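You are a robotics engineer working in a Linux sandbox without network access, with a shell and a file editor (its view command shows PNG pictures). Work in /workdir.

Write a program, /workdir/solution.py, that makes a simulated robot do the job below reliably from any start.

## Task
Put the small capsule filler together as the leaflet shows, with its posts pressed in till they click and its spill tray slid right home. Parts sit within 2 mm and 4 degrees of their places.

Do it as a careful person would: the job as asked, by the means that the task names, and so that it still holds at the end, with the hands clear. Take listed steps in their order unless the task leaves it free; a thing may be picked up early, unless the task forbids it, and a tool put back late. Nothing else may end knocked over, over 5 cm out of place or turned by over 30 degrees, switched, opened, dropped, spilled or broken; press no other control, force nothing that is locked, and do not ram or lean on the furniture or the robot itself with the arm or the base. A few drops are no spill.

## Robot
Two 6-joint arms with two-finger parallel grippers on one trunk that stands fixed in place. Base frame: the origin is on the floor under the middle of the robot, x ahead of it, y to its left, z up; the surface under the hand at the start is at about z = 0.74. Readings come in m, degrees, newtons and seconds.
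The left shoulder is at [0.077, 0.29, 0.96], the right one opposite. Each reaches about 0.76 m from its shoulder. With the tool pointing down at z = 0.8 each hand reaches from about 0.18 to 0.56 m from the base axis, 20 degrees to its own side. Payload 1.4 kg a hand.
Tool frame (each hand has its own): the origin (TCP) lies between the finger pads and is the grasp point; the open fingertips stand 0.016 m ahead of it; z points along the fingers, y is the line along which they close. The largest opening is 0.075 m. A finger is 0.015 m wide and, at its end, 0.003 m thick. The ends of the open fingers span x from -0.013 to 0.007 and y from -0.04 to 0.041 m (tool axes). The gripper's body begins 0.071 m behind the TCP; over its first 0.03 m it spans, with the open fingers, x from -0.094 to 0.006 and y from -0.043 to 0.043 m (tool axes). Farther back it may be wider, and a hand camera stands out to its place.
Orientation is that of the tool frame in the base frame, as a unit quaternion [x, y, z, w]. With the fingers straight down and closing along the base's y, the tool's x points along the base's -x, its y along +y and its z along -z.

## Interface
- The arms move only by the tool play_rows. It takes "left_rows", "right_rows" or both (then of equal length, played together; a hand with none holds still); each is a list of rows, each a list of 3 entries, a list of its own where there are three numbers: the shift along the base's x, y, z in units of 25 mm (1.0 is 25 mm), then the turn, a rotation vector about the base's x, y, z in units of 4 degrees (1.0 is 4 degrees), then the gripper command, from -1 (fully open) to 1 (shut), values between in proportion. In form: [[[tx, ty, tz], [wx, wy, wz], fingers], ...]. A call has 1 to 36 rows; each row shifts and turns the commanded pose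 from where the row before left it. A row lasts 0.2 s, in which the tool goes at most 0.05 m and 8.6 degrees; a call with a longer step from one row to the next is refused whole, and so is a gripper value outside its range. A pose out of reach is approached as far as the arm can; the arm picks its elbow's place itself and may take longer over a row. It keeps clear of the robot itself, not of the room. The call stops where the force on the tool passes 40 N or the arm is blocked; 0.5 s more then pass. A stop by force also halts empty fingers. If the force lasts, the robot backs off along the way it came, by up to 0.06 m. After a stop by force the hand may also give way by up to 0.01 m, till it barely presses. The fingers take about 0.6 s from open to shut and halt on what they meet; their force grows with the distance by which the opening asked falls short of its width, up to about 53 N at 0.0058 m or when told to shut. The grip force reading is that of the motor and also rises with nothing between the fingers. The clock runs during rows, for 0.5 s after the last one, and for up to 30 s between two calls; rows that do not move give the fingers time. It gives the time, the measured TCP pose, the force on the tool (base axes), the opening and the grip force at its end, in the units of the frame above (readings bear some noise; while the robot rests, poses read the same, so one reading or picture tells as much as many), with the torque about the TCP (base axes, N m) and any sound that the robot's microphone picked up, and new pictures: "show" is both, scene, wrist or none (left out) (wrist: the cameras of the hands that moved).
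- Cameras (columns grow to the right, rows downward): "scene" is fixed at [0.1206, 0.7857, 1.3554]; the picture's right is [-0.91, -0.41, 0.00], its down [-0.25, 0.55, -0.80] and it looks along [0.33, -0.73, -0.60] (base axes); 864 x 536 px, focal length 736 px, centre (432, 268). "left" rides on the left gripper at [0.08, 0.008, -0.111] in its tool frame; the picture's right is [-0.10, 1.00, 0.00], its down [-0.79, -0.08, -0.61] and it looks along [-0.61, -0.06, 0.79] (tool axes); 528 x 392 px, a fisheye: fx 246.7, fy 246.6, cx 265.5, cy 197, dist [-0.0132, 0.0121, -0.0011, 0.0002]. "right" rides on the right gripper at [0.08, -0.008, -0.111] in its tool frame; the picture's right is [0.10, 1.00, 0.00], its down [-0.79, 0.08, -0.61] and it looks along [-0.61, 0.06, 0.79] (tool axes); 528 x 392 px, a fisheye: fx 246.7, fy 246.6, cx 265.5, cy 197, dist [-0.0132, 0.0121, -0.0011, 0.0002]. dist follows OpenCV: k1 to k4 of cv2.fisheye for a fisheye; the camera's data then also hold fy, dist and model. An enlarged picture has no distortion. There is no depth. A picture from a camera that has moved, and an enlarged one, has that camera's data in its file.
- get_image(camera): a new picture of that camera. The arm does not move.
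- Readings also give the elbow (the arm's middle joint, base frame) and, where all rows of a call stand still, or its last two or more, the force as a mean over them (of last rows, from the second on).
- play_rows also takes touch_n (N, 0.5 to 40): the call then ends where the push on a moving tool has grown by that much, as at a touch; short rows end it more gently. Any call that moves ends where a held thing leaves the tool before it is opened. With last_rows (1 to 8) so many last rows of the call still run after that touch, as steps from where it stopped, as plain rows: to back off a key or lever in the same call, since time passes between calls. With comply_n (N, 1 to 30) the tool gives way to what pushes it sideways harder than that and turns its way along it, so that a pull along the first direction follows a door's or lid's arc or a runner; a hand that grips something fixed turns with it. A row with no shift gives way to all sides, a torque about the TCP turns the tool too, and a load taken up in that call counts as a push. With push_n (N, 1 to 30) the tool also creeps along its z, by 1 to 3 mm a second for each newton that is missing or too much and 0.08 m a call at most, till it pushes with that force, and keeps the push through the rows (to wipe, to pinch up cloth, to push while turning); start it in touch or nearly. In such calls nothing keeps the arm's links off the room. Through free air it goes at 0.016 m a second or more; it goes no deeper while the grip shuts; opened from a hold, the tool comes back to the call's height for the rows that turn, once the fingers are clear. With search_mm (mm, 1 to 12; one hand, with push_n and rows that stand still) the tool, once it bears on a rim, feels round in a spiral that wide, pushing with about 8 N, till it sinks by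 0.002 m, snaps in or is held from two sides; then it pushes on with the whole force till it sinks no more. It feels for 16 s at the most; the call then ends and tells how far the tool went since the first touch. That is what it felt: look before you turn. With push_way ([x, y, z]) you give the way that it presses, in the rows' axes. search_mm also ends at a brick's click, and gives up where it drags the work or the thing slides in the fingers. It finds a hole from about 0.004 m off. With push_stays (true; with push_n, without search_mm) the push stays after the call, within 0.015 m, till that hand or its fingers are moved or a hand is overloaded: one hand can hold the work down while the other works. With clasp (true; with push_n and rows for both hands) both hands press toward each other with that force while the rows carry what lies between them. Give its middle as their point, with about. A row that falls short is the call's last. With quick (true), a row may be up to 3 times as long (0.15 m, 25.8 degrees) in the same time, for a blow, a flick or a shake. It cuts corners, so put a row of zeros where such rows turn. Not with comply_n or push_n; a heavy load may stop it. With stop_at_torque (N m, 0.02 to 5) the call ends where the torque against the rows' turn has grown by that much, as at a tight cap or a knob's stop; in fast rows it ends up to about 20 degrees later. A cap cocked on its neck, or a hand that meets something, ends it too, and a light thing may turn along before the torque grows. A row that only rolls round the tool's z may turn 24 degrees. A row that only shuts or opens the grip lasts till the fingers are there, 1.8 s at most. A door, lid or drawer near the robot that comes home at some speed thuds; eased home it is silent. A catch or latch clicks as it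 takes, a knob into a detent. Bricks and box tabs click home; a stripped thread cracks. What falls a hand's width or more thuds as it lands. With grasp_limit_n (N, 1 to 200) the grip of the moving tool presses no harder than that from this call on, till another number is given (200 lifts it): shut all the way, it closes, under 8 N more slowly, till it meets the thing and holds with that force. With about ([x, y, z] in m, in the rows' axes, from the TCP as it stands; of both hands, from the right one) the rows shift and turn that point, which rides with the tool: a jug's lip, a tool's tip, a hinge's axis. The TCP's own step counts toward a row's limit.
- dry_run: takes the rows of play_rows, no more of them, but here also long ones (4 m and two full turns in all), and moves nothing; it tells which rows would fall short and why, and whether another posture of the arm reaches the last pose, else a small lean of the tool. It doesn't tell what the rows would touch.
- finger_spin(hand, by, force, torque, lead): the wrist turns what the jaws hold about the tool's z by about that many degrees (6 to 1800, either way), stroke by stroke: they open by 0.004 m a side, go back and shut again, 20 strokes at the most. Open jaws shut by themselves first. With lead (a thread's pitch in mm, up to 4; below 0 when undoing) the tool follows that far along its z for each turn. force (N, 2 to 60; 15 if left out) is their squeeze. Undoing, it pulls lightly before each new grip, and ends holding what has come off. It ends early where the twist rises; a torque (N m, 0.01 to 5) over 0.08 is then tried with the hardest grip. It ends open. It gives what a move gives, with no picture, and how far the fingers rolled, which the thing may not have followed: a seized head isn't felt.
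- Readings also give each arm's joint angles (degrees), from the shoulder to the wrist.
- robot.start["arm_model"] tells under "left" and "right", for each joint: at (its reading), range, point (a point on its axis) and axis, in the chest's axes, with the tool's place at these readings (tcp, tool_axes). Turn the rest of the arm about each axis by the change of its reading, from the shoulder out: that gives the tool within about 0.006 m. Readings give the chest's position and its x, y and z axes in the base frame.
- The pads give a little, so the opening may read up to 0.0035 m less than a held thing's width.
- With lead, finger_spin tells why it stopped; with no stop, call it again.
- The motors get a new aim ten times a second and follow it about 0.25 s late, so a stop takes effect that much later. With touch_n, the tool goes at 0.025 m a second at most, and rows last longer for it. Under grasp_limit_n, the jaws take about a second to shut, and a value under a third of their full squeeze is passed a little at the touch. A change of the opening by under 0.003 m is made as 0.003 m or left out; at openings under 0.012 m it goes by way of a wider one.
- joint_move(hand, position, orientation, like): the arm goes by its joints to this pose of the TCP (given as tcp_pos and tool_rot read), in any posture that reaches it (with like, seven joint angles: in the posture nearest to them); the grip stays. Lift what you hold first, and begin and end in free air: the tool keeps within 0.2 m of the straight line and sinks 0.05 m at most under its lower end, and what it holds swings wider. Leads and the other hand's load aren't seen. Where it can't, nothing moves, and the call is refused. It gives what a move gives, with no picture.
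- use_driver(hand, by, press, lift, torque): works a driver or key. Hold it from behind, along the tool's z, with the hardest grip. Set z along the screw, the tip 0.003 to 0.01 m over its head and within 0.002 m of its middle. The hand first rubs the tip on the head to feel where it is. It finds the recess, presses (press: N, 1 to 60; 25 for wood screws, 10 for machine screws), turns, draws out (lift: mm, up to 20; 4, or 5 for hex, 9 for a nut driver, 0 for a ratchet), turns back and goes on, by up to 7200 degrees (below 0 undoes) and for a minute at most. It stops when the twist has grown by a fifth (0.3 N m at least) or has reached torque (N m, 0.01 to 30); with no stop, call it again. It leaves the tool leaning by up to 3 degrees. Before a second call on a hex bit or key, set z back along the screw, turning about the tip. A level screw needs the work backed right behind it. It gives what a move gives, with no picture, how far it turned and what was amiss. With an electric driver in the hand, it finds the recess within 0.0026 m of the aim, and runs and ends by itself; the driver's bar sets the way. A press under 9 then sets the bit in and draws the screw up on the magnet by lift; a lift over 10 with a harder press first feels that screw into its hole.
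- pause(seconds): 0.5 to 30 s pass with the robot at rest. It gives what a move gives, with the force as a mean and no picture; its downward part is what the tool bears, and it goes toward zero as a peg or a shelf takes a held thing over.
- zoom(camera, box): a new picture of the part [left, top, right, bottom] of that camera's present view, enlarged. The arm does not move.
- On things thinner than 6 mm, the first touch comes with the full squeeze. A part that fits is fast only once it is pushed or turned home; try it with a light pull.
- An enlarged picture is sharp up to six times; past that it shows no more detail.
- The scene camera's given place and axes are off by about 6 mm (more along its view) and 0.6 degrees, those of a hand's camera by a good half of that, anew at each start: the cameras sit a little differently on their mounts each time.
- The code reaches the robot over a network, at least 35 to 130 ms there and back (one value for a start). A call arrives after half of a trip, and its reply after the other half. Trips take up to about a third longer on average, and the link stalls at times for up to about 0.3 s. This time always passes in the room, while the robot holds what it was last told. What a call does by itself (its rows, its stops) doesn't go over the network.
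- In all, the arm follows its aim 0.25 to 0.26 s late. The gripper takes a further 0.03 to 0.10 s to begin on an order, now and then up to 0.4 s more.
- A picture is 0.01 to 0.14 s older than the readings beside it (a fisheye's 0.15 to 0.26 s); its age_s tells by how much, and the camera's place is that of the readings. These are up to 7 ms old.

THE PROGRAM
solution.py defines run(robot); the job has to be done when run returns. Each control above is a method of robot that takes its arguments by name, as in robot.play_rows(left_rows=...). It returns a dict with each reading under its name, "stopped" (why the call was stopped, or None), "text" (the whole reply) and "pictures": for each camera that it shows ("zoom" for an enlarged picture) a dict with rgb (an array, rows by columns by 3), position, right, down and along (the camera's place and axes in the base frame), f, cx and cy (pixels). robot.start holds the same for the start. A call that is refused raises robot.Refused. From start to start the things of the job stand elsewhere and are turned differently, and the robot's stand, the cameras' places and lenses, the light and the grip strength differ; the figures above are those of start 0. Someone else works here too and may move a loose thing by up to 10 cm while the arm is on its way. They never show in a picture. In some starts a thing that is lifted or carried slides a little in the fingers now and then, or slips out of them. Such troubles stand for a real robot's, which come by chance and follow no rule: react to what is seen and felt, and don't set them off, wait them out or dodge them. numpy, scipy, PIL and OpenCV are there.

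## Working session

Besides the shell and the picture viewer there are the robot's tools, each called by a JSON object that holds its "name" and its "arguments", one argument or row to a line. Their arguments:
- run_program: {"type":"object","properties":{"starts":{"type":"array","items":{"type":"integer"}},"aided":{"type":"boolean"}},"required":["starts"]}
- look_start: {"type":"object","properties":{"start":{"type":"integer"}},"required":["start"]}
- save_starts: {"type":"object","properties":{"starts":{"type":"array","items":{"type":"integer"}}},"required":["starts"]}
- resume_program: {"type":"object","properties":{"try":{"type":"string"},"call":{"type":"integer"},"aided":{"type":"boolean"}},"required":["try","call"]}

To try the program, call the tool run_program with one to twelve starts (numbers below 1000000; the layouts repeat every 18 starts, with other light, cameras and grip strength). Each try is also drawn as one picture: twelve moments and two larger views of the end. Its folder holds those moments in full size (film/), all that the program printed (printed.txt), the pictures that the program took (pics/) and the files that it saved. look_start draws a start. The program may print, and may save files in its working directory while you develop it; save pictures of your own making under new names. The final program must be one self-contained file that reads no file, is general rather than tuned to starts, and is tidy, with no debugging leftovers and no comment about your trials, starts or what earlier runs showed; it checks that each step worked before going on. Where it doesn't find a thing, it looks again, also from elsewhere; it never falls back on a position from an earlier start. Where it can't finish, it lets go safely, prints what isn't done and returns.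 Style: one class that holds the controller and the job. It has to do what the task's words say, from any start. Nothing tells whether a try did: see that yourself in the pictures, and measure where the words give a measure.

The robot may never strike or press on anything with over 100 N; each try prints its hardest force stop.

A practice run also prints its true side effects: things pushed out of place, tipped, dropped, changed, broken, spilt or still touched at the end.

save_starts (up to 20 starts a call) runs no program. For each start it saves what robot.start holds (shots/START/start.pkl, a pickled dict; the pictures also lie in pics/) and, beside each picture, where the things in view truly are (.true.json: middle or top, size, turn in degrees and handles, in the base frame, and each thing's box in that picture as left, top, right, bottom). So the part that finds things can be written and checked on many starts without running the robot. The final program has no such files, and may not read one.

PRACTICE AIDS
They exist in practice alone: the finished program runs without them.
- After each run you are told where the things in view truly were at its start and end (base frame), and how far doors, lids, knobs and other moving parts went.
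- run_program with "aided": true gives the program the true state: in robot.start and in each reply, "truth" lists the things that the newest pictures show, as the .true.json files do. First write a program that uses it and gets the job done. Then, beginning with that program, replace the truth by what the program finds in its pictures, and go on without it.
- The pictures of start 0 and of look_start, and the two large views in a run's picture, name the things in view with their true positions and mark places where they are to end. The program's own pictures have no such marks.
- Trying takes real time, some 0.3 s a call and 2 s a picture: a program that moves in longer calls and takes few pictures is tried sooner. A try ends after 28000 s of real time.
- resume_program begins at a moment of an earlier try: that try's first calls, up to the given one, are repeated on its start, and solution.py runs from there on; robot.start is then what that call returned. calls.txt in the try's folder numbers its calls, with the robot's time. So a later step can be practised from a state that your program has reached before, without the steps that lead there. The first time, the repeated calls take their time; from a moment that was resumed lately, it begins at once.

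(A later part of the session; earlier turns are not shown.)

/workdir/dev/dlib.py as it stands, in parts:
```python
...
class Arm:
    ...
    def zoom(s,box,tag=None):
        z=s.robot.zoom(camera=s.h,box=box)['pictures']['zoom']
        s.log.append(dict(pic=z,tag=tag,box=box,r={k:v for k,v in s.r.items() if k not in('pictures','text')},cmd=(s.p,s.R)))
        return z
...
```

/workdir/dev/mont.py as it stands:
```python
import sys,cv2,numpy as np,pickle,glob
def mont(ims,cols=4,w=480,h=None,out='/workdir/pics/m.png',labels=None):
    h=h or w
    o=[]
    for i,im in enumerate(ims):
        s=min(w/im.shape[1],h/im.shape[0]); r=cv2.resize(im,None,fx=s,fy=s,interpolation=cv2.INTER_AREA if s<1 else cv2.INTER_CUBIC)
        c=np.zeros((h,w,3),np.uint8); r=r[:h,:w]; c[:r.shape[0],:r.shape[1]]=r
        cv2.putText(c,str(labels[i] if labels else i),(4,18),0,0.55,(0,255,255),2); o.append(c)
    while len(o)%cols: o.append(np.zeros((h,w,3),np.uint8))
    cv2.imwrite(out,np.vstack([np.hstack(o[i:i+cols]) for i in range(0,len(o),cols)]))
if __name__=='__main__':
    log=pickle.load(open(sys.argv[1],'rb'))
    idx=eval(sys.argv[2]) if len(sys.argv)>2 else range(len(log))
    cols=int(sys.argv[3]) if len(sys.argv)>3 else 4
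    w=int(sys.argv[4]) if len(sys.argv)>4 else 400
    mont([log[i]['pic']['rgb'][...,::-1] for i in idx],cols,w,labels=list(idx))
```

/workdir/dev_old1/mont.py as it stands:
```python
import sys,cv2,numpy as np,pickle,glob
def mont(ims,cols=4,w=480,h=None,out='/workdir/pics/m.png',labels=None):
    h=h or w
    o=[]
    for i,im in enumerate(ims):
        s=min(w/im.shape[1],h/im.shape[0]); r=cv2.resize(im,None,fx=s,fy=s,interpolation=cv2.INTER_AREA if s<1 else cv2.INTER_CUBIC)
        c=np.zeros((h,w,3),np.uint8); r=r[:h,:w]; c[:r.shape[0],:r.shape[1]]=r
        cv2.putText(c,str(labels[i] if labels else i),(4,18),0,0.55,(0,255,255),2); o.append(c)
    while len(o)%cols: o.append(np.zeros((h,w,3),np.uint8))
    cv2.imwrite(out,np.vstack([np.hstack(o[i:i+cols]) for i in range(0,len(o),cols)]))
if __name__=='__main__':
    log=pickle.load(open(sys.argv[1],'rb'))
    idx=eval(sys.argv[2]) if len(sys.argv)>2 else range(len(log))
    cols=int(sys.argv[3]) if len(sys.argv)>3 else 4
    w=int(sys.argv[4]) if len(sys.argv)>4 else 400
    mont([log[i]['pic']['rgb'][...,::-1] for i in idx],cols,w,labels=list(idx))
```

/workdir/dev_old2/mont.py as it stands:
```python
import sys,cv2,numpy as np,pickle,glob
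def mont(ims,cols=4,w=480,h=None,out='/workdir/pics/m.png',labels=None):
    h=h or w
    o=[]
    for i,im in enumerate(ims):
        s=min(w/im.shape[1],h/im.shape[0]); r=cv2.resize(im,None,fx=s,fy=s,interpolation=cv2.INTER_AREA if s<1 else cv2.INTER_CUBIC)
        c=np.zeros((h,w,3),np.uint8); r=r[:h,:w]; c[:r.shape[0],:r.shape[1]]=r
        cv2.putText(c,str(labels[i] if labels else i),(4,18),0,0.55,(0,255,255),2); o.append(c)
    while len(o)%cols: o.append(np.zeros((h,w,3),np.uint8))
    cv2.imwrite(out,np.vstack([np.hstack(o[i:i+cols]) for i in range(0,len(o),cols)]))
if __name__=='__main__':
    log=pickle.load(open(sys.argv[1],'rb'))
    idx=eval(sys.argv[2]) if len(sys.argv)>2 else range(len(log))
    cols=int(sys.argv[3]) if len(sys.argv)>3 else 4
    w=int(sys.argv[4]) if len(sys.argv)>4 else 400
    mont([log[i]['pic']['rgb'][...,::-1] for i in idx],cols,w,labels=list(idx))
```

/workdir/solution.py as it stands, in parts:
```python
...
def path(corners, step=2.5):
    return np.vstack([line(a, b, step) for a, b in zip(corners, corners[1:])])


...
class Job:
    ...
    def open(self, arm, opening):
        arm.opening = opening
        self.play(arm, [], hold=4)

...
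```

{"name": "run_program", "arguments": {
  "starts": [124,125,126,127,128,129,130,131,132,133,134,135]
}}

```text
start 124: the program ran to its end; ended at 871 s after 494 calls; force stops 0; side effects: none; picture: runs/059_start124/film.png
truly, at the start (base frame, m): filler base middle [0.403, 0.003, 0.751], turned -93.0 degrees; spill tray middle [0.374, 0.315, 0.753], turned 67.0 degrees; spacer middle [0.453, 0.283, 0.753], turned -43.0 degrees; spacer middle [0.281, 0.163, 0.753], turned 68.0 degrees; spacer middle [0.455, 0.391, 0.753], turned 130.0 degrees; spacer middle [0.572, 0.172, 0.746], turned -70.0 degrees; narrow body plate middle [0.429, -0.242, 0.748], turned -96.0 degrees; narrow middle plate middle [0.51, -0.25, 0.748], turned -96.0 degrees; narrow capping plate middle [0.347, -0.234, 0.75], turned -96.0 degrees; narrow tamper middle [0.417, -0.366, 0.761], turned -6.0 degrees; guide post middle [0.498, 0.361, 0.777], turned -91.0 degrees; guide post middle [0.497, 0.305, 0.777], turned -91.0 degrees; guide post middle [0.496, 0.249, 0.777], turned -91.0 degrees; guide post middle [0.495, 0.193, 0.777], turned -91.0 degrees; plate tray middle [0.425, -0.278, 0.744], turned -96.0 degrees; post tray middle [0.411, 0.278, 0.747], turned -91.0 degrees
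truly, at the end (base frame, m): filler base middle [0.365, 0.013, 0.751], turned -136.0 degrees; spill tray middle [0.357, 0.022, 0.765], turned -136.0 degrees; spacer middle [0.31, -0.018, 0.768], turned 81.0 degrees; spacer middle [0.331, -0.042, 0.768], turned 82.0 degrees; narrow body plate middle [0.366, 0.013, 0.782], turned -136.0 degrees; narrow middle plate middle [0.365, 0.013, 0.791], turned -136.0 degrees; narrow capping plate middle [0.365, 0.013, 0.801], turned -136.0 degrees; narrow tamper middle [0.364, 0.013, 0.814], turned 44.0 degrees; guide post middle [0.421, 0.044, 0.78], turned -147.0 degrees; guide post middle [0.331, -0.042, 0.78], turned -138.0 degrees; guide post middle [0.399, 0.067, 0.78], turned -129.0 degrees; guide post middle [0.309, -0.019, 0.78], turned -123.0 degrees; post tray middle [0.411, 0.279, 0.747], turned -91.0 degrees; plate tray middle [0.425, -0.278, 0.744], turned -96.0 degrees
The capsule filler is put together.

start 125: the program ran to its end; ended at 986 s after 543 calls; force stops 0; side effects: none; picture: runs/059_start125/film.png
truly, at the start (base frame, m): filler base middle [0.528, 0.025, 0.751], turned 19.0 degrees; spill tray middle [0.367, 0.293, 0.753], turned -62.0 degrees; spacer middle [0.608, 0.192, 0.749], turned 9.0 degrees; spacer middle [0.539, 0.175, 0.746], turned 63.0 degrees; spacer middle [0.453, 0.43, 0.753], turned 16.0 degrees; spacer middle [0.518, 0.484, 0.746], turned -3.0 degrees; narrow body plate middle [0.503, -0.192, 0.748], turned -90.0 degrees; narrow middle plate middle [0.585, -0.192, 0.748], turned -90.0 degrees; narrow capping plate middle [0.421, -0.192, 0.75], turned -90.0 degrees; narrow tamper middle [0.502, -0.316, 0.761], turned 0.0 degrees; guide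 post middle [0.545, 0.409, 0.777], turned -90.0 degrees; guide post middle [0.545, 0.353, 0.777], turned -90.0 degrees; guide post middle [0.545, 0.297, 0.777], turned -90.0 degrees; guide post middle [0.545, 0.241, 0.777], turned -90.0 degrees; plate tray middle [0.503, -0.228, 0.744], turned -90.0 degrees; post tray middle [0.46, 0.325, 0.747], turned -90.0 degrees
truly, at the end (base frame, m): filler base middle [0.415, 0.045, 0.751], turned -124.0 degrees; spill tray middle [0.404, 0.052, 0.765], turned -124.0 degrees; spacer middle [0.367, 0.002, 0.768], turned 48.0 degrees; spacer middle [0.462, 0.088, 0.768], turned 108.0 degrees; spacer middle [0.437, 0.105, 0.768], turned -38.0 degrees; spacer middle [0.394, -0.016, 0.768], turned 177.0 degrees; narrow body plate middle [0.415, 0.044, 0.782], turned -124.0 degrees; narrow middle plate middle [0.415, 0.044, 0.791], turned -124.0 degrees; narrow capping plate middle [0.415, 0.044, 0.801], turned -124.0 degrees; narrow tamper middle [0.414, 0.044, 0.814], turned 56.0 degrees; guide post middle [0.463, 0.087, 0.78], turned -138.0 degrees; guide post middle [0.393, -0.016, 0.78], turned -133.0 degrees; guide post middle [0.436, 0.105, 0.78], turned -122.0 degrees; guide post middle [0.367, 0.002, 0.78], turned -114.0 degrees; post tray middle [0.46, 0.326, 0.747], turned -90.0 degrees; plate tray middle [0.503, -0.228, 0.744], turned -90.0 degrees
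The capsule filler is put together.

start 126: the program ran to its end; ended at 813 s after 470 calls; force stops 0; side effects: none; picture: runs/059_start126/film.png
truly, at the start (base frame, m): filler base middle [0.363, 0.0, 0.751], turned 171.0 degrees; spill tray middle [0.31, 0.252, 0.753], turned -77.0 degrees; spacer middle [0.505, 0.239, 0.753], turned -165.0 degrees; spacer middle [0.457, 0.407, 0.753], turned -67.0 degrees; spacer middle [0.362, 0.369, 0.753], turned 67.0 degrees; spacer middle [0.352, 0.151, 0.753], turned -156.0 degrees; narrow body plate middle [0.366, -0.209, 0.748], turned -93.0 degrees; narrow middle plate middle [0.448, -0.214, 0.748], turned -93.0 degrees; narrow capping plate middle [0.285, -0.205, 0.75], turned -93.0 degrees; narrow tamper middle [0.359, -0.333, 0.761], turned -3.0 degrees; guide post middle [0.436, 0.367, 0.777], turned -77.0 degrees; guide post middle [0.448, 0.313, 0.777], turned -77.0 degrees; guide post middle [0.461, 0.258, 0.777], turned -77.0 degrees; guide post middle [0.473, 0.203, 0.777], turned -77.0 degrees; plate tray middle [0.364, -0.245, 0.744], turned -93.0 degrees; post tray middle [0.372, 0.266, 0.747], turned -77.0 degrees
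truly, at the end (base frame, m): filler base middle [0.352, -0.003, 0.751], turned -135.0 degrees; spill tray middle [0.344, 0.006, 0.765], turned -135.0 degrees; spacer middle [0.385, 0.053, 0.768], turned 157.0 degrees; spacer middle [0.408, 0.03, 0.768], turned -164.0 degrees; spacer middle [0.319, -0.058, 0.768], turned 8.0 degrees; spacer middle [0.297, -0.035, 0.768], turned -167.0 degrees; narrow body plate middle [0.352, -0.003, 0.782], turned -135.0 degrees; narrow middle plate middle [0.352, -0.003, 0.791], turned -136.0 degrees; narrow capping plate middle [0.352, -0.003, 0.801], turned -136.0 degrees; narrow tamper middle [0.352, -0.003, 0.814], turned 44.0 degrees; guide post middle [0.408, 0.029, 0.78], turned -131.0 degrees; guide post middle [0.32, -0.058, 0.78], turned -123.0 degrees; guide post middle [0.385, 0.052, 0.78], turned -116.0 degrees; guide post middle [0.297, -0.035, 0.78], turned -110.0 degrees; plate tray middle [0.364, -0.245, 0.744], turned -93.0 degrees; post tray middle [0.372, 0.266, 0.747], turned -77.0 degrees
The capsule filler is put together.

start 127: the program ran to its end; ended at 838 s after 488 calls; force stops 0; side effects: none; picture: runs/059_start127/film.png
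truly, at the start (base frame, m): filler base middle [0.441, -0.068, 0.751], turned 99.0 degrees; spill tray middle [0.383, 0.217, 0.753], turned -81.0 degrees; spacer middle [0.494, 0.196, 0.753], turned -67.0 degrees; spacer middle [0.529, 0.352, 0.753], turned -164.0 degrees; spacer middle [0.468, 0.141, 0.753], turned -61.0 degrees; spacer middle [0.343, 0.122, 0.753], turned -113.0 degrees; narrow body plate middle [0.454, -0.298, 0.748], turned -82.0 degrees; narrow middle plate middle [0.535, -0.286, 0.748], turned -82.0 degrees; narrow capping plate middle [0.373, -0.31, 0.75], turned -82.0 degrees; narrow tamper middle [0.375, -0.461, 0.761], turned 6.0 degrees; guide post middle [0.516, 0.323, 0.777], turned -81.0 degrees; guide post middle [0.525, 0.268, 0.777], turned -81.0 degrees; guide post middle [0.533, 0.212, 0.777], turned -81.0 degrees; guide post middle [0.542, 0.157, 0.777], turned -81.0 degrees; post tray middle [0.445, 0.227, 0.747], turned -81.0 degrees; plate tray middle [0.459, -0.333, 0.744], turned -82.0 degrees
truly, at the end (base frame, m): filler base middle [0.401, -0.038, 0.751], turned -142.0 degrees; spill tray middle [0.393, -0.027, 0.765], turned -142.0 degrees; spacer middle [0.362, -0.089, 0.768], turned -102.0 degrees; spacer middle [0.459, -0.012, 0.768], turned 106.0 degrees; spacer middle [0.44, 0.013, 0.768], turned -88.0 degrees; spacer middle [0.342, -0.064, 0.768], turned -167.0 degrees; narrow body plate middle [0.401, -0.038, 0.782], turned -142.0 degrees; narrow middle plate middle [0.401, -0.038, 0.791], turned 37.0 degrees; narrow capping plate middle [0.4, -0.038, 0.801], turned -142.0 degrees; narrow tamper middle [0.4, -0.039, 0.814], turned 38.0 degrees; guide post middle [0.459, -0.012, 0.78], turned -134.0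 degrees; guide post middle [0.362, -0.089, 0.78], turned -128.0 degrees; guide post middle [0.44, 0.013, 0.78], turned -128.0 degrees; guide post middle [0.342, -0.063, 0.78], turned -120.0 degrees; plate tray middle [0.459, -0.333, 0.744], turned -82.0 degrees; post tray middle [0.445, 0.228, 0.747], turned -81.0 degrees
The capsule filler is put together.

start 128: the program ran to its end; ended at 821 s after 471 calls; force stops 0; side effects: none; picture: runs/059_start128/film.png
truly, at the start (base frame, m): filler base middle [0.401, 0.092, 0.751], turned -139.0 degrees; spill tray middle [0.28, 0.333, 0.753], turned -85.0 degrees; spacer middle [0.296, 0.458, 0.753], turned 110.0 degrees; spacer middle [0.358, 0.286, 0.753], turned 12.0 degrees; spacer middle [0.478, 0.259, 0.753], turned 32.0 degrees; spacer middle [0.262, 0.41, 0.753], turned 160.0 degrees; narrow body plate middle [0.345, -0.213, 0.748], turned -91.0 degrees; narrow middle plate middle [0.427, -0.215, 0.748], turned -91.0 degrees; narrow capping plate middle [0.263, -0.211, 0.75], turned -91.0 degrees; narrow tamper middle [0.421, -0.359, 0.761], turned -94.0 degrees; guide post middle [0.421, 0.429, 0.777], turned -85.0 degrees; guide post middle [0.425, 0.373, 0.777], turned -85.0 degrees; guide post middle [0.43, 0.317, 0.777], turned -85.0 degrees; guide post middle [0.435, 0.261, 0.777], turned -85.0 degrees; plate tray middle [0.344, -0.249, 0.744], turned -91.0 degrees; post tray middle [0.343, 0.338, 0.747], turned -85.0 degrees
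truly, at the end (base frame, m): filler base middle [0.35, 0.013, 0.751], turned -133.0 degrees; spill tray middle [0.341, 0.022, 0.765], turned -133.0 degrees; spacer middle [0.404, 0.048, 0.768], turned -49.0 degrees; spacer middle [0.296, -0.021, 0.768], turned -25.0 degrees; spacer middle [0.32, -0.043, 0.768], turned 90.0 degrees; narrow body plate middle [0.35, 0.014, 0.782], turned -133.0 degrees; narrow middle plate middle [0.35, 0.014, 0.791], turned -133.0 degrees; narrow capping plate middle [0.35, 0.013, 0.801], turned -133.0 degrees; narrow tamper middle [0.351, 0.013, 0.814], turned 47.0 degrees; guide post middle [0.404, 0.048, 0.78], turned -148.0 degrees; guide post middle [0.32, -0.043, 0.78], turned -141.0 degrees; guide post middle [0.381, 0.07, 0.78], turned -131.0 degrees; guide post middle [0.296, -0.021, 0.78], turned -122.0 degrees; post tray middle [0.343, 0.338, 0.747], turned -85.0 degrees; plate tray middle [0.344, -0.249, 0.744], turned -91.0 degrees
The capsule filler is put together.

start 129: the program ran to its end; ended at 871 s after 513 calls; force stops 0; side effects: none; picture: runs/059_start129/film.png
truly, at the start (base frame, m): filler base middle [0.451, 0.102, 0.751], turned -52.0 degrees; spill tray middle [0.294, 0.444, 0.753], turned 111.0 degrees; spacer middle [0.286, 0.274, 0.753], turned 97.0 degrees; spacer middle [0.411, 0.507, 0.753], turned -163.0 degrees; spacer middle [0.323, 0.332, 0.753], turned -151.0 degrees; spacer middle [0.445, 0.276, 0.753], turned -111.0 degrees; narrow body plate middle [0.389, -0.136, 0.748], turned -85.0 degrees; narrow middle plate middle [0.47, -0.129, 0.748], turned -85.0 degrees; narrow capping plate middle [0.307, -0.143, 0.75], turned -85.0 degrees; narrow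 tamper middle [0.392, -0.314, 0.759], turned -175.0 degrees; guide post middle [0.451, 0.475, 0.777], turned -87.0 degrees; guide post middle [0.453, 0.419, 0.777], turned -87.0 degrees; guide post middle [0.456, 0.363, 0.777], turned -87.0 degrees; guide post middle [0.458, 0.307, 0.777], turned -87.0 degrees; plate tray middle [0.392, -0.172, 0.744], turned -85.0 degrees; post tray middle [0.37, 0.388, 0.747], turned -87.0 degrees
truly, at the end (base frame, m): filler base middle [0.36, 0.077, 0.751], turned -128.0 degrees; spill tray middle [0.35, 0.086, 0.765], turned -128.0 degrees; spacer middle [0.309, 0.039, 0.768], turned 68.0 degrees; spacer middle [0.411, 0.116, 0.768], turned 163.0 degrees; spacer middle [0.334, 0.018, 0.768], turned 159.0 degrees; spacer middle [0.386, 0.136, 0.768], turned -148.0 degrees; narrow body plate middle [0.36, 0.077, 0.782], turned -128.0 degrees; narrow middle plate middle [0.36, 0.077, 0.791], turned -128.0 degrees; narrow capping plate middle [0.359, 0.077, 0.801], turned -128.0 degrees; narrow tamper middle [0.359, 0.077, 0.814], turned -128.0 degrees; guide post middle [0.411, 0.116, 0.78], turned -150.0 degrees; guide post middle [0.334, 0.019, 0.78], turned -144.0 degrees; guide post middle [0.386, 0.136, 0.78], turned -138.0 degrees; guide post middle [0.309, 0.038, 0.78], turned -127.0 degrees; post tray middle [0.37, 0.387, 0.747], turned -87.0 degrees; plate tray middle [0.392, -0.172, 0.744], turned -85.0 degrees
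The capsule filler is put together.

start 130: the program ran to its end; ended at 831 s after 482 calls; force stops 0; side effects: none; picture: runs/059_start130/film.png
truly, at the start (base frame, m): filler base middle [0.496, 0.051, 0.751], turned 7.0 degrees; spill tray middle [0.386, 0.368, 0.753], turned 50.0 degrees; spacer middle [0.455, 0.467, 0.749], turned -74.0 degrees; spacer middle [0.336, 0.197, 0.753], turned -106.0 degrees; spacer middle [0.359, 0.227, 0.753], turned -85.0 degrees; spacer middle [0.561, 0.274, 0.753], turned 94.0 degrees; narrow body plate middle [0.473, -0.169, 0.748], turned -81.0 degrees; narrow middle plate middle [0.554, -0.156, 0.748], turned -81.0 degrees; narrow capping plate middle [0.392, -0.181, 0.75], turned -81.0 degrees; narrow tamper middle [0.492, -0.291, 0.761], turned 9.0 degrees; guide post middle [0.534, 0.386, 0.777], turned -96.0 degrees; guide post middle [0.528, 0.331, 0.777], turned -96.0 degrees; guide post middle [0.523, 0.275, 0.777], turned -96.0 degrees; guide post middle [0.517, 0.219, 0.777], turned -96.0 degrees; plate tray middle [0.479, -0.204, 0.744], turned -81.0 degrees; post tray middle [0.441, 0.311, 0.747], turned -96.0 degrees
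truly, at the end (base frame, m): filler base middle [0.39, 0.035, 0.751], turned -134.0 degrees; spill tray middle [0.381, 0.045, 0.765], turned -134.0 degrees; spacer middle [0.445, 0.068, 0.768], turned -142.0 degrees; spacer middle [0.336, 0.002, 0.768], turned -134.0 degrees; spacer middle [0.422, 0.091, 0.768], turned -111.0 degrees; spacer middle [0.358, -0.02, 0.768], turned 83.0 degrees; narrow body plate middle [0.39, 0.036, 0.782], turned -134.0 degrees; narrow middle plate middle [0.39, 0.035, 0.791], turned -134.0 degrees; narrow capping plate middle [0.391, 0.035, 0.801], turned -134.0 degrees; narrow tamper middle [0.391, 0.036, 0.814], turned 46.0 degrees; guide post middle [0.445, 0.068, 0.78], turned -151.0 degrees; guide post middle [0.358, -0.02, 0.78], turned -146.0 degrees; guide post middle [0.422, 0.091, 0.78], turned -138.0 degrees; guide post middle [0.335, 0.002, 0.78], turned -129.0 degrees; post tray middle [0.441, 0.311, 0.747], turned -96.0 degrees; plate tray middle [0.479, -0.204, 0.744], turned -81.0 degrees
The capsule filler is put together.

start 131: the program ran to its end; ended at 806 s after 460 calls; force stops 0; side effects: none; picture: runs/059_start131/film.png
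truly, at the start (base frame, m): filler base middle [0.443, 0.042, 0.751], turned 63.0 degrees; spill tray middle [0.357, 0.346, 0.753], turned -68.0 degrees; spacer middle [0.46, 0.447, 0.753], turned 84.0 degrees; spacer middle [0.475, 0.402, 0.753], turned 42.0 degrees; spacer middle [0.423, 0.208, 0.753], turned 115.0 degrees; spacer middle [0.39, 0.225, 0.753], turned -74.0 degrees; narrow body plate middle [0.476, -0.217, 0.748], turned -95.0 degrees; narrow middle plate middle [0.558, -0.224, 0.748], turned -95.0 degrees; narrow capping plate middle [0.394, -0.21, 0.75], turned -95.0 degrees; narrow tamper middle [0.465, -0.341, 0.761], turned -5.0 degrees; guide post middle [0.532, 0.419, 0.777], turned -88.0 degrees; guide post middle [0.534, 0.363, 0.777], turned -88.0 degrees; guide post middle [0.536, 0.307, 0.777], turned -88.0 degrees; guide post middle [0.538, 0.251, 0.777], turned -88.0 degrees; plate tray middle [0.473, -0.253, 0.744], turned -95.0 degrees; post tray middle [0.45, 0.332, 0.747], turned -88.0 degrees
truly, at the end (base frame, m): filler base middle [0.401, 0.038, 0.751], turned -135.0 degrees; spill tray middle [0.392, 0.047, 0.765], turned -135.0 degrees; spacer middle [0.456, 0.07, 0.768], turned 82.0 degrees; spacer middle [0.369, -0.018, 0.768], turned -19.0 degrees; spacer middle [0.346, 0.005, 0.768], turned 85.0 degrees; spacer middle [0.432, 0.093, 0.768], turned -111.0 degrees; narrow body plate middle [0.4, 0.038, 0.782], turned -135.0 degrees; narrow middle plate middle [0.4, 0.038, 0.791], turned -135.0 degrees; narrow capping plate middle [0.4, 0.038, 0.801], turned -135.0 degrees; narrow tamper middle [0.401, 0.038, 0.814], turned 45.0 degrees; guide post middle [0.456, 0.071, 0.78], turned -149.0 degrees; guide post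 middle [0.369, -0.017, 0.78], turned -146.0 degrees; guide post middle [0.433, 0.093, 0.78], turned -133.0 degrees; guide post middle [0.346, 0.005, 0.78], turned -121.0 degrees; post tray middle [0.45, 0.332, 0.747], turned -88.0 degrees; plate tray middle [0.473, -0.253, 0.744], turned -95.0 degrees
The capsule filler is put together.

start 132: the program ran to its end; ended at 824 s after 470 calls; force stops 0; side effects: none; picture: runs/059_start132/film.png
truly, at the start (base frame, m): filler base middle [0.439, -0.152, 0.751], turned -65.0 degrees; spill tray middle [0.275, 0.143, 0.753], turned -128.0 degrees; spacer middle [0.479, 0.27, 0.753], turned 177.0 degrees; spacer middle [0.36, 0.187, 0.753], turned 163.0 degrees; spacer middle [0.446, 0.03, 0.749], turned 179.0 degrees; spacer middle [0.51, 0.27, 0.749], turned 144.0 degrees; narrow body plate middle [0.375, -0.378, 0.748], turned -94.0 degrees; narrow middle plate middle [0.457, -0.384, 0.748], turned -94.0 degrees; narrow capping plate middle [0.293, -0.373, 0.75], turned -94.0 degrees; narrow tamper middle [0.33, -0.503, 0.761], turned -27.0 degrees; guide post middle [0.445, 0.259, 0.777], turned -90.0 degrees; guide post middle [0.445, 0.203, 0.777], turned -90.0 degrees; guide post middle [0.445, 0.147, 0.777], turned -90.0 degrees; guide post middle [0.445, 0.091, 0.777], turned -90.0 degrees; post tray middle [0.36, 0.175, 0.747], turned -90.0 degrees; plate tray middle [0.373, -0.414, 0.744], turned -94.0 degrees
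truly, at the end (base frame, m): filler base middle [0.35, -0.074, 0.751], turned -143.0 degrees; spill tray middle [0.343, -0.064, 0.765], turned -143.0 degrees; spacer middle [0.311, -0.125, 0.768], turned 128.0 degrees; spacer middle [0.39, -0.024, 0.768], turned 133.0 degrees; spacer middle [0.292, -0.099, 0.768], turned 134.0 degrees; narrow body plate middle [0.35, -0.074, 0.782], turned -143.0 degrees; narrow middle plate middle [0.35, -0.074, 0.791], turned 37.0 degrees; narrow capping plate middle [0.35, -0.075, 0.801], turned -143.0 degrees; narrow tamper middle [0.35, -0.075, 0.814], turned 37.0 degrees; guide post middle [0.41, -0.05, 0.78], turned -132.0 degrees; guide post middle [0.311, -0.125, 0.78], turned -128.0 degrees; guide post middle [0.39, -0.024, 0.78], turned -123.0 degrees; guide post middle [0.291, -0.099, 0.78], turned -114.0 degrees; plate tray middle [0.373, -0.414, 0.744], turned -94.0 degrees; post tray middle [0.36, 0.175, 0.747], turned -90.0 degrees; green t-shirt middle [0.454, 0.701, 0.781], its own corners (two of the hem, then the upper outer ends) [[0.318, 0.745, 0.742], [0.455, 0.72, 0.741], [0.369, 0.624, 0.743], [0.385, 0.78, 0.741]], the middle of its top edge [0.594, 0.692, 0.749], 13% lying open
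The capsule filler is put together.

start 133: the program ran to its end; ended at 818 s after 461 calls; force stops 0; side effects: none; picture: runs/059_start133/film.png
truly, at the start (base frame, m): filler base middle [0.42, -0.105, 0.751], turned -111.0 degrees; spill tray middle [0.355, 0.148, 0.753], turned -83.0 degrees; spacer middle [0.371, 0.237, 0.753], turned 96.0 degrees; spacer middle [0.309, 0.068, 0.753], turned 104.0 degrees; spacer middle [0.298, 0.106, 0.753], turned -81.0 degrees; spacer middle [0.521, 0.317, 0.749], turned -18.0 degrees; narrow body plate middle [0.393, -0.316, 0.748], turned -94.0 degrees; narrow middle plate middle [0.475, -0.321, 0.748], turned -94.0 degrees; narrow capping plate middle [0.311, -0.311, 0.75], turned -94.0 degrees; narrow tamper middle [0.439, -0.443, 0.761], turned 18.0 degrees; guide post middle [0.491, 0.25, 0.777], turned -83.0 degrees; guide post middle [0.498, 0.194, 0.777], turned -83.0 degrees; guide post middle [0.505, 0.139, 0.777], turned -83.0 degrees; guide post middle [0.512, 0.083, 0.777], turned -83.0 degrees; plate tray middle [0.391, -0.352, 0.744], turned -94.0 degrees; post tray middle [0.417, 0.156, 0.747], turned -83.0 degrees
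truly, at the end (base frame, m): filler base middle [0.344, -0.084, 0.751], turned -144.0 degrees; spill tray middle [0.336, -0.074, 0.765], turned -144.0 degrees; spacer middle [0.303, -0.134, 0.768], turned 60.0 degrees; spacer middle [0.284, -0.108, 0.768], turned 97.0 degrees; spacer middle [0.384, -0.034, 0.768], turned -86.0 degrees; spacer middle [0.402, -0.06, 0.768], turned -15.0 degrees; narrow body plate middle [0.343, -0.084, 0.782], turned -144.0 degrees; narrow middle plate middle [0.343, -0.084, 0.791], turned -144.0 degrees; narrow capping plate middle [0.343, -0.084, 0.801], turned -144.0 degrees; narrow tamper middle [0.342, -0.084, 0.814], turned 36.0 degrees; guide post middle [0.403, -0.06, 0.78], turned -129.0 degrees; guide post middle [0.303, -0.133, 0.78], turned -125.0 degrees; guide post middle [0.384, -0.034, 0.78], turned -117.0 degrees; guide post middle [0.284, -0.108, 0.78], turned -110.0 degrees; plate tray middle [0.391, -0.352, 0.744], turned -94.0 degrees; post tray middle [0.417, 0.156, 0.747], turned -83.0 degrees
The capsule filler is put together.

start 134: the program ran to its end; ended at 846 s after 464 calls; force stops 0; side effects: none; picture: runs/059_start134/film.png
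truly, at the start (base frame, m): filler base middle [0.439, 0.015, 0.751], turned -121.0 degrees; spill tray middle [0.346, 0.325, 0.753], turned -89.0 degrees; spacer middle [0.458, 0.438, 0.753], turned -98.0 degrees; spacer middle [0.438, 0.242, 0.753], turned 14.0 degrees; spacer middle [0.338, 0.446, 0.753], turned 119.0 degrees; spacer middle [0.522, 0.338, 0.753], turned -90.0 degrees; narrow body plate middle [0.402, -0.238, 0.748], turned -80.0 degrees; narrow middle plate middle [0.483, -0.224, 0.748], turned -80.0 degrees; narrow capping plate middle [0.321, -0.252, 0.75], turned -80.0 degrees; narrow tamper middle [0.423, -0.36, 0.761], turned 10.0 degrees; guide post middle [0.493, 0.411, 0.777], turned -89.0 degrees; guide post middle [0.494, 0.355, 0.777], turned -89.0 degrees; guide post middle [0.495, 0.299, 0.777], turned -89.0 degrees; guide post middle [0.496, 0.243, 0.777], turned -89.0 degrees; plate tray middle [0.408, -0.273, 0.744], turned -80.0 degrees; post tray middle [0.409, 0.326, 0.747], turned -89.0 degrees
truly, at the end (base frame, m): filler base middle [0.358, 0.027, 0.751], turned -132.0 degrees; spill tray middle [0.349, 0.036, 0.765], turned -132.0 degrees; spacer middle [0.411, 0.062, 0.768], turned -158.0 degrees; spacer middle [0.304, -0.009, 0.768], turned -18.0 degrees; spacer middle [0.328, -0.03, 0.768], turned 73.0 degrees; spacer middle [0.387, 0.084, 0.768], turned -139.0 degrees; narrow body plate middle [0.358, 0.027, 0.782], turned -132.0 degrees; narrow middle plate middle [0.358, 0.027, 0.791], turned -132.0 degrees; narrow capping plate middle [0.358, 0.027, 0.801], turned -132.0 degrees; narrow tamper middle [0.358, 0.028, 0.814], turned 48.0 degrees; guide post middle [0.411, 0.063, 0.78], turned -145.0 degrees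; guide post middle [0.328, -0.03, 0.78], turned -141.0 degrees; guide post middle [0.387, 0.084, 0.78], turned -131.0 degrees; guide post middle [0.304, -0.009, 0.78], turned -121.0 degrees; plate tray middle [0.408, -0.273, 0.744], turned -80.0 degrees; post tray middle [0.409, 0.326, 0.747], turned -89.0 degrees
The capsule filler is put together.

start 135: the program ran to its end; ended at 896 s after 496 calls; force stops 0; side effects: none; picture: runs/059_start135/film.png
truly, at the start (base frame, m): filler base middle [0.463, -0.085, 0.751], turned -53.0 degrees; spill tray middle [0.336, 0.168, 0.753], turned -83.0 degrees; spacer middle [0.318, 0.279, 0.753], turned 10.0 degrees; spacer middle [0.352, 0.086, 0.753], turned 81.0 degrees; spacer middle [0.435, 0.19, 0.753], turned -110.0 degrees; spacer middle [0.56, 0.205, 0.746], turned -82.0 degrees; narrow body plate middle [0.389, -0.337, 0.748], turned -91.0 degrees; narrow middle plate middle [0.471, -0.339, 0.748], turned -91.0 degrees; narrow capping plate middle [0.307, -0.336, 0.75], turned -91.0 degrees; narrow tamper middle [0.465, -0.458, 0.761], turned -162.0 degrees; guide post middle [0.473, 0.269, 0.777], turned -83.0 degrees; guide post middle [0.48, 0.213, 0.777], turned -83.0 degrees; guide post middle [0.486, 0.158, 0.777], turned -83.0 degrees; guide post middle [0.493, 0.102, 0.777], turned -83.0 degrees; plate tray middle [0.389, -0.373, 0.744], turned -91.0 degrees; post tray middle [0.399, 0.175, 0.747], turned -83.0 degrees
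truly, at the end (base frame, m): filler base middle [0.343, -0.143, 0.751], turned -147.0 degrees; spill tray middle [0.337, -0.132, 0.765], turned -147.0 degrees; spacer middle [0.299, -0.19, 0.768], turned -146.0 degrees; spacer middle [0.283, -0.163, 0.768], turned 65.0 degrees; spacer middle [0.387, -0.096, 0.768], turned -143.0 degrees; narrow body plate middle [0.343, -0.144, 0.782], turned 33.0 degrees; narrow middle plate middle [0.343, -0.144, 0.791], turned 33.0 degrees; narrow capping plate middle [0.343, -0.144, 0.801], turned 33.0 degrees; narrow tamper middle [0.343, -0.144, 0.814], turned -147.0 degrees; guide post middle [0.404, -0.123, 0.78], turned -136.0 degrees; guide post middle [0.3, -0.19, 0.78], turned -129.0 degrees; guide post middle [0.387, -0.096, 0.78], turned -124.0 degrees; guide post middle [0.282, -0.163, 0.78], turned -116.0 degrees; plate tray middle [0.389, -0.373, 0.744], turned -91.0 degrees; post tray middle [0.399, 0.175, 0.747], turned -83.0 degrees
The capsule filler is put together.
```

View /workdir/runs/059_start124/film.png

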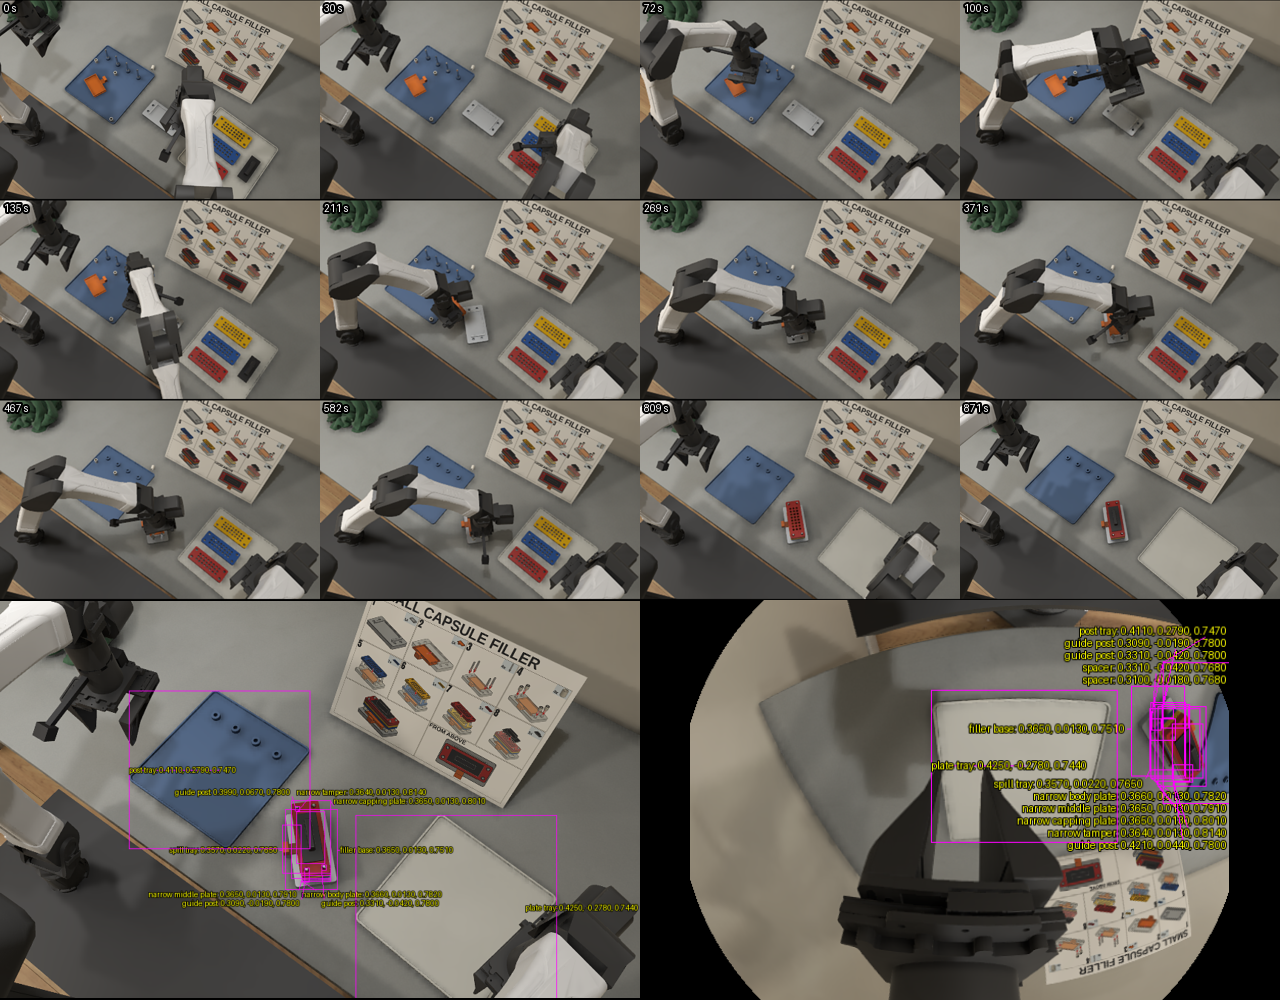

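{"name": "run_program", "arguments": {
  "starts": [136,137,138,139,140,141]
}}

```text
start 136: the program ran to its end; ended at 849 s after 475 calls; force stops 0; side effects: none; picture: runs/060_start136/film.png
truly, at the start (base frame, m): filler base middle [0.42, 0.036, 0.751], turned -38.0 degrees; spill tray middle [0.358, 0.338, 0.753], turned 13.0 degrees; spacer middle [0.341, 0.255, 0.753], turned 42.0 degrees; spacer middle [0.329, 0.173, 0.749], turned -118.0 degrees; spacer middle [0.296, 0.462, 0.753], turned 25.0 degrees; spacer middle [0.335, 0.457, 0.753], turned 34.0 degrees; narrow body plate middle [0.343, -0.201, 0.748], turned -70.0 degrees; narrow middle plate middle [0.419, -0.173, 0.748], turned -70.0 degrees; narrow capping plate middle [0.266, -0.229, 0.75], turned -70.0 degrees; narrow tamper middle [0.377, -0.341, 0.761], turned 65.0 degrees; guide post middle [0.456, 0.432, 0.777], turned -86.0 degrees; guide post middle [0.459, 0.377, 0.777], turned -86.0 degrees; guide post middle [0.463, 0.321, 0.777], turned -86.0 degrees; guide post middle [0.467, 0.265, 0.777], turned -86.0 degrees; post tray middle [0.376, 0.343, 0.747], turned -86.0 degrees; plate tray middle [0.355, -0.235, 0.744], turned -70.0 degrees
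truly, at the end (base frame, m): filler base middle [0.349, 0.029, 0.751], turned -132.0 degrees; spill tray middle [0.34, 0.038, 0.765], turned -132.0 degrees; spacer middle [0.379, 0.086, 0.768], turned -14.0 degrees; spacer middle [0.296, -0.007, 0.768], turned -132.0 degrees; spacer middle [0.403, 0.065, 0.768], turned -147.0 degrees; spacer middle [0.32, -0.028, 0.768], turned -41.0 degrees; narrow body plate middle [0.349, 0.029, 0.782], turned 48.0 degrees; narrow middle plate middle [0.35, 0.029, 0.791], turned -132.0 degrees; narrow capping plate middle [0.35, 0.029, 0.801], turned -132.0 degrees; narrow tamper middle [0.349, 0.029, 0.814], turned 48.0 degrees; guide post middle [0.403, 0.065, 0.78], turned -147.0 degrees; guide post middle [0.32, -0.028, 0.78], turned -144.0 degrees; guide post middle [0.379, 0.086, 0.78], turned -131.0 degrees; guide post middle [0.296, -0.007, 0.78], turned -122.0 degrees; post tray middle [0.376, 0.343, 0.747], turned -86.0 degrees; plate tray middle [0.35, -0.222, 0.744], turned -69.0 degrees
The capsule filler is put together.

start 137: the program ran to its end; ended at 861 s after 487 calls; force stops 0; side effects: none; picture: runs/060_start137/film.png
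truly, at the start (base frame, m): filler base middle [0.443, -0.021, 0.751], turned -157.0 degrees; spill tray middle [0.27, 0.248, 0.753], turned 103.0 degrees; spacer middle [0.258, 0.143, 0.753], turned 40.0 degrees; spacer middle [0.338, 0.363, 0.753], turned -2.0 degrees; spacer middle [0.516, 0.18, 0.746], turned 79.0 degrees; spacer middle [0.302, 0.351, 0.753], turned -166.0 degrees; narrow body plate middle [0.403, -0.321, 0.748], turned -95.0 degrees; narrow middle plate middle [0.485, -0.328, 0.748], turned -95.0 degrees; narrow capping plate middle [0.321, -0.315, 0.75], turned -95.0 degrees; narrow tamper middle [0.321, -0.466, 0.761], turned 175.0 degrees; guide post middle [0.427, 0.335, 0.777], turned -87.0 degrees; guide post middle [0.429, 0.279, 0.777], turned -87.0 degrees; guide post middle [0.432, 0.223, 0.777], turned -87.0 degrees; guide post middle [0.435, 0.167, 0.777], turned -87.0 degrees; post tray middle [0.346, 0.247, 0.747], turned -87.0 degrees; plate tray middle [0.4, -0.357, 0.744], turned -95.0 degrees
truly, at the end (base frame, m): filler base middle [0.336, -0.026, 0.751], turned -135.0 degrees; spill tray middle [0.327, -0.016, 0.765], turned -135.0 degrees; spacer middle [0.281, -0.059, 0.768], turned 40.0 degrees; spacer middle [0.303, -0.081, 0.768], turned -64.0 degrees; spacer middle [0.391, 0.007, 0.768], turned -129.0 degrees; spacer middle [0.369, 0.03, 0.768], turned 137.0 degrees; narrow body plate middle [0.336, -0.025, 0.782], turned -135.0 degrees; narrow middle plate middle [0.336, -0.026, 0.791], turned -135.0 degrees; narrow capping plate middle [0.336, -0.026, 0.801], turned -135.0 degrees; narrow tamper middle [0.335, -0.027, 0.814], turned -135.0 degrees; guide post middle [0.391, 0.007, 0.78], turned -138.0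 degrees; guide post middle [0.303, -0.081, 0.78], turned -129.0 degrees; guide post middle [0.369, 0.029, 0.78], turned -121.0 degrees; guide post middle [0.281, -0.058, 0.78], turned -116.0 degrees; plate tray middle [0.4, -0.357, 0.744], turned -95.0 degrees; post tray middle [0.346, 0.247, 0.747], turned -87.0 degrees
Trying again: the right arm stopped: stopped in row 6 (right hand): the held thing left the tool; the commanded pose is now the measured one
The capsule filler is put together.

start 138: the program ran to its end; ended at 830 s after 472 calls; force stops 0; side effects: none; picture: runs/060_start138/film.png
truly, at the start (base frame, m): filler base middle [0.337, 0.049, 0.751], turned 56.0 degrees; spill tray middle [0.308, 0.359, 0.753], turned 154.0 degrees; spacer middle [0.46, 0.351, 0.753], turned 3.0 degrees; spacer middle [0.493, 0.249, 0.753], turned -111.0 degrees; spacer middle [0.417, 0.258, 0.753], turned -146.0 degrees; spacer middle [0.236, 0.252, 0.753], turned 169.0 degrees; narrow body plate middle [0.342, -0.178, 0.748], turned -81.0 degrees; narrow middle plate middle [0.423, -0.165, 0.748], turned -81.0 degrees; narrow capping plate middle [0.261, -0.19, 0.75], turned -81.0 degrees; narrow tamper middle [0.331, -0.301, 0.761], turned -3.0 degrees; guide post middle [0.424, 0.403, 0.777], turned -81.0 degrees; guide post middle [0.433, 0.348, 0.777], turned -81.0 degrees; guide post middle [0.441, 0.292, 0.777], turned -81.0 degrees; guide post middle [0.45, 0.237, 0.777], turned -81.0 degrees; post tray middle [0.353, 0.307, 0.747], turned -81.0 degrees; plate tray middle [0.347, -0.213, 0.744], turned -81.0 degrees
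truly, at the end (base frame, m): filler base middle [0.358, 0.016, 0.751], turned -134.0 degrees; spill tray middle [0.349, 0.025, 0.765], turned -134.0 degrees; spacer middle [0.412, 0.05, 0.768], turned -81.0 degrees; spacer middle [0.327, -0.04, 0.768], turned -149.0 degrees; spacer middle [0.303, -0.018, 0.768], turned 174.0 degrees; spacer middle [0.389, 0.072, 0.768], turned 145.0 degrees; narrow body plate middle [0.358, 0.015, 0.782], turned -134.0 degrees; narrow middle plate middle [0.358, 0.015, 0.791], turned 46.0 degrees; narrow capping plate middle [0.358, 0.015, 0.801], turned -134.0 degrees; narrow tamper middle [0.357, 0.015, 0.814], turned 46.0 degrees; guide post middle [0.413, 0.05, 0.78], turned -144.0 degrees; guide post middle [0.327, -0.04, 0.78], turned -134.0 degrees; guide post middle [0.389, 0.072, 0.78], turned -123.0 degrees; guide post middle [0.304, -0.018, 0.78], turned -117.0 degrees; post tray middle [0.353, 0.307, 0.747], turned -81.0 degrees; plate tray middle [0.347, -0.213, 0.744], turned -81.0 degrees
The capsule filler is put together.

start 139: the program ran to its end; ended at 920 s after 509 calls; force stops 0; side effects: none; picture: runs/060_start139/film.png
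truly, at the start (base frame, m): filler base middle [0.378, 0.051, 0.751], turned 178.0 degrees; spill tray middle [0.369, 0.337, 0.753], turned -97.0 degrees; spacer middle [0.373, 0.444, 0.753], turned 137.0 degrees; spacer middle [0.544, 0.228, 0.753], turned 54.0 degrees; spacer middle [0.404, 0.254, 0.753], turned 134.0 degrees; spacer middle [0.46, 0.364, 0.753], turned -17.0 degrees; narrow body plate middle [0.43, -0.168, 0.748], turned -82.0 degrees; narrow middle plate middle [0.511, -0.156, 0.748], turned -82.0 degrees; narrow capping plate middle [0.349, -0.18, 0.75], turned -82.0 degrees; narrow tamper middle [0.448, -0.291, 0.761], turned 8.0 degrees; guide post middle [0.525, 0.403, 0.777], turned -97.0 degrees; guide post middle [0.519, 0.348, 0.777], turned -97.0 degrees; guide post middle [0.512, 0.292, 0.777], turned -97.0 degrees; guide post middle [0.506, 0.237, 0.777], turned -97.0 degrees; plate tray middle [0.435, -0.204, 0.744], turned -82.0 degrees; post tray middle [0.431, 0.33, 0.747], turned -97.0 degrees
truly, at the end (base frame, m): filler base middle [0.386, 0.045, 0.751], turned -134.0 degrees; spill tray middle [0.376, 0.054, 0.765], turned -134.0 degrees; spacer middle [0.44, 0.078, 0.768], turned 4.0 degrees; spacer middle [0.331, 0.012, 0.768], turned 99.0 degrees; spacer middle [0.354, -0.011, 0.768], turned -70.0 degrees; narrow body plate middle [0.386, 0.045, 0.782], turned -134.0 degrees; narrow middle plate middle [0.386, 0.045, 0.791], turned -134.0 degrees; narrow capping plate middle [0.386, 0.045, 0.801], turned -134.0 degrees; narrow tamper middle [0.385, 0.044, 0.814], turned 46.0 degrees; guide post middle [0.441, 0.079, 0.78], turned -152.0 degrees; guide post middle [0.354, -0.01, 0.78], turned -147.0 degrees;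 guide post middle [0.418, 0.101, 0.78], turned -140.0 degrees; guide post middle [0.331, 0.012, 0.78], turned -131.0 degrees; post tray middle [0.431, 0.33, 0.747], turned -96.0 degrees; plate tray middle [0.435, -0.204, 0.744], turned -82.0 degrees
Trying again: the base is not where it stood
Trying again: the spill tray can't be brought to its place
The capsule filler is put together.

start 140: the program ran to its end; ended at 840 s after 491 calls; force stops 0; side effects: none; picture: runs/060_start140/film.png
truly, at the start (base frame, m): filler base middle [0.489, -0.035, 0.751], turned -46.0 degrees; spill tray middle [0.399, 0.225, 0.753], turned -88.0 degrees; spacer middle [0.517, 0.259, 0.753], turned -58.0 degrees; spacer middle [0.451, 0.103, 0.753], turned 14.0 degrees; spacer middle [0.379, 0.344, 0.753], turned 132.0 degrees; spacer middle [0.515, 0.223, 0.753], turned -172.0 degrees; narrow body plate middle [0.458, -0.297, 0.748], turned -69.0 degrees; narrow middle plate middle [0.534, -0.268, 0.748], turned -69.0 degrees; narrow capping plate middle [0.381, -0.326, 0.75], turned -69.0 degrees; narrow tamper middle [0.554, -0.392, 0.761], turned 7.0 degrees; guide post middle [0.544, 0.314, 0.777], turned -88.0 degrees; guide post middle [0.546, 0.258, 0.777], turned -88.0 degrees; guide post middle [0.547, 0.202, 0.777], turned -88.0 degrees; guide post middle [0.549, 0.146, 0.777], turned -88.0 degrees; plate tray middle [0.47, -0.331, 0.744], turned -69.0 degrees; post tray middle [0.462, 0.227, 0.747], turned -88.0 degrees
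truly, at the end (base frame, m): filler base middle [0.417, -0.033, 0.751], turned -145.0 degrees; spill tray middle [0.409, -0.022, 0.765], turned -145.0 degrees; spacer middle [0.376, -0.082, 0.768], turned -106.0 degrees; spacer middle [0.357, -0.056, 0.768], turned -13.0 degrees; spacer middle [0.477, -0.009, 0.768], turned 1.0 degrees; narrow body plate middle [0.417, -0.033, 0.782], turned 35.0 degrees; narrow middle plate middle [0.417, -0.033, 0.791], turned 35.0 degrees; narrow capping plate middle [0.416, -0.033, 0.801], turned 35.0 degrees; narrow tamper middle [0.416, -0.033, 0.814], turned 36.0 degrees; guide post middle [0.476, -0.01, 0.78], turned -145.0 degrees; guide post middle [0.375, -0.082, 0.78], turned -135.0 degrees; guide post middle [0.458, 0.016, 0.78], turned -131.0 degrees; guide post middle [0.357, -0.056, 0.78], turned -125.0 degrees; plate tray middle [0.47, -0.331, 0.744], turned -69.0 degrees; post tray middle [0.462, 0.227, 0.747], turned -88.0 degrees
The capsule filler is put together.

start 141: the program ran to its end; ended at 795 s after 461 calls; force stops 0; side effects: none; picture: runs/060_start141/film.png
truly, at the start (base frame, m): filler base middle [0.438, -0.075, 0.751], turned 95.0 degrees; spill tray middle [0.4, 0.21, 0.753], turned -102.0 degrees; spacer middle [0.532, 0.345, 0.753], turned 57.0 degrees; spacer middle [0.403, 0.336, 0.753], turned 60.0 degrees; spacer middle [0.585, 0.082, 0.749], turned -47.0 degrees; spacer middle [0.514, 0.179, 0.753], turned -139.0 degrees; narrow body plate middle [0.476, -0.316, 0.748], turned -105.0 degrees; narrow middle plate middle [0.555, -0.338, 0.748], turned -105.0 degrees; narrow capping plate middle [0.397, -0.295, 0.75], turned -105.0 degrees; narrow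 tamper middle [0.444, -0.436, 0.761], turned -15.0 degrees; guide post middle [0.545, 0.309, 0.777], turned -90.0 degrees; guide post middle [0.545, 0.253, 0.777], turned -90.0 degrees; guide post middle [0.545, 0.197, 0.777], turned -90.0 degrees; guide post middle [0.545, 0.141, 0.777], turned -90.0 degrees; post tray middle [0.46, 0.225, 0.747], turned -90.0 degrees; plate tray middle [0.467, -0.351, 0.744], turned -105.0 degrees
truly, at the end (base frame, m): filler base middle [0.415, -0.033, 0.751], turned -144.0 degrees; spill tray middle [0.408, -0.022, 0.765], turned -144.0 degrees; spacer middle [0.475, -0.009, 0.768], turned -28.0 degrees; spacer middle [0.374, -0.082, 0.768], turned -34.0 degrees; spacer middle [0.355, -0.056, 0.768], turned -83.0 degrees; spacer middle [0.455, 0.016, 0.768], turned -175.0 degrees; narrow body plate middle [0.415, -0.033, 0.782], turned -145.0 degrees; narrow middle plate middle [0.415, -0.033, 0.791], turned -145.0 degrees; narrow capping plate middle [0.415, -0.033, 0.801], turned -145.0 degrees; narrow tamper middle [0.415, -0.034, 0.814], turned 35.0 degrees; guide post middle [0.474, -0.01, 0.78], turned -146.0 degrees; guide post middle [0.374, -0.082, 0.78], turned -138.0 degrees; guide post middle [0.456, 0.016, 0.78], turned -133.0 degrees; guide post middle [0.355, -0.056, 0.78], turned -126.0 degrees; plate tray middle [0.467, -0.351, 0.744], turned -105.0 degrees; post tray middle [0.46, 0.226, 0.747], turned -90.0 degrees
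The capsule filler is put together.
```

```bash
cd /workdir; python3 - <<'E'
import sys,glob,cv2,os
sys.path.insert(0,'dev')
from mont import mont
ims=[];lab=[]
for run,rng in (('060_start137',range(385,480)),):
    d='runs/'+run; calls=[l.split() for l in open(d+'/calls.txt')]; z=[int(c[0]) for c in calls if c[-1]=='zoom']
    P=sorted(glob.glob(d+'/pics/*zoom.png'),key=lambda p:int(os.path.basename(p).split('_')[0]))
    for n,p in zip(z,P):
        if n in rng: ims.append(cv2.imread(p)); lab.append(n)
a=len(ims)
for f in sorted(glob.glob('runs/060_start139/film/*.png'))[2:8]: 
    im=cv2.imread(f); ims.append(cv2.resize(im,(528,328))); lab.append(os.path.basename(f)[3:-4])
print(a)
mont(ims[:a],11,150,labels=lab[:a]); os.rename('pics/m.png','pics/m137.png'); mont(ims[a:],3,440,labels=lab[a:])
E
cmp solution.py dev/build_059.py && cmp solution.py runs/060_start141/solution.py && echo same
```

```text
38
same
```

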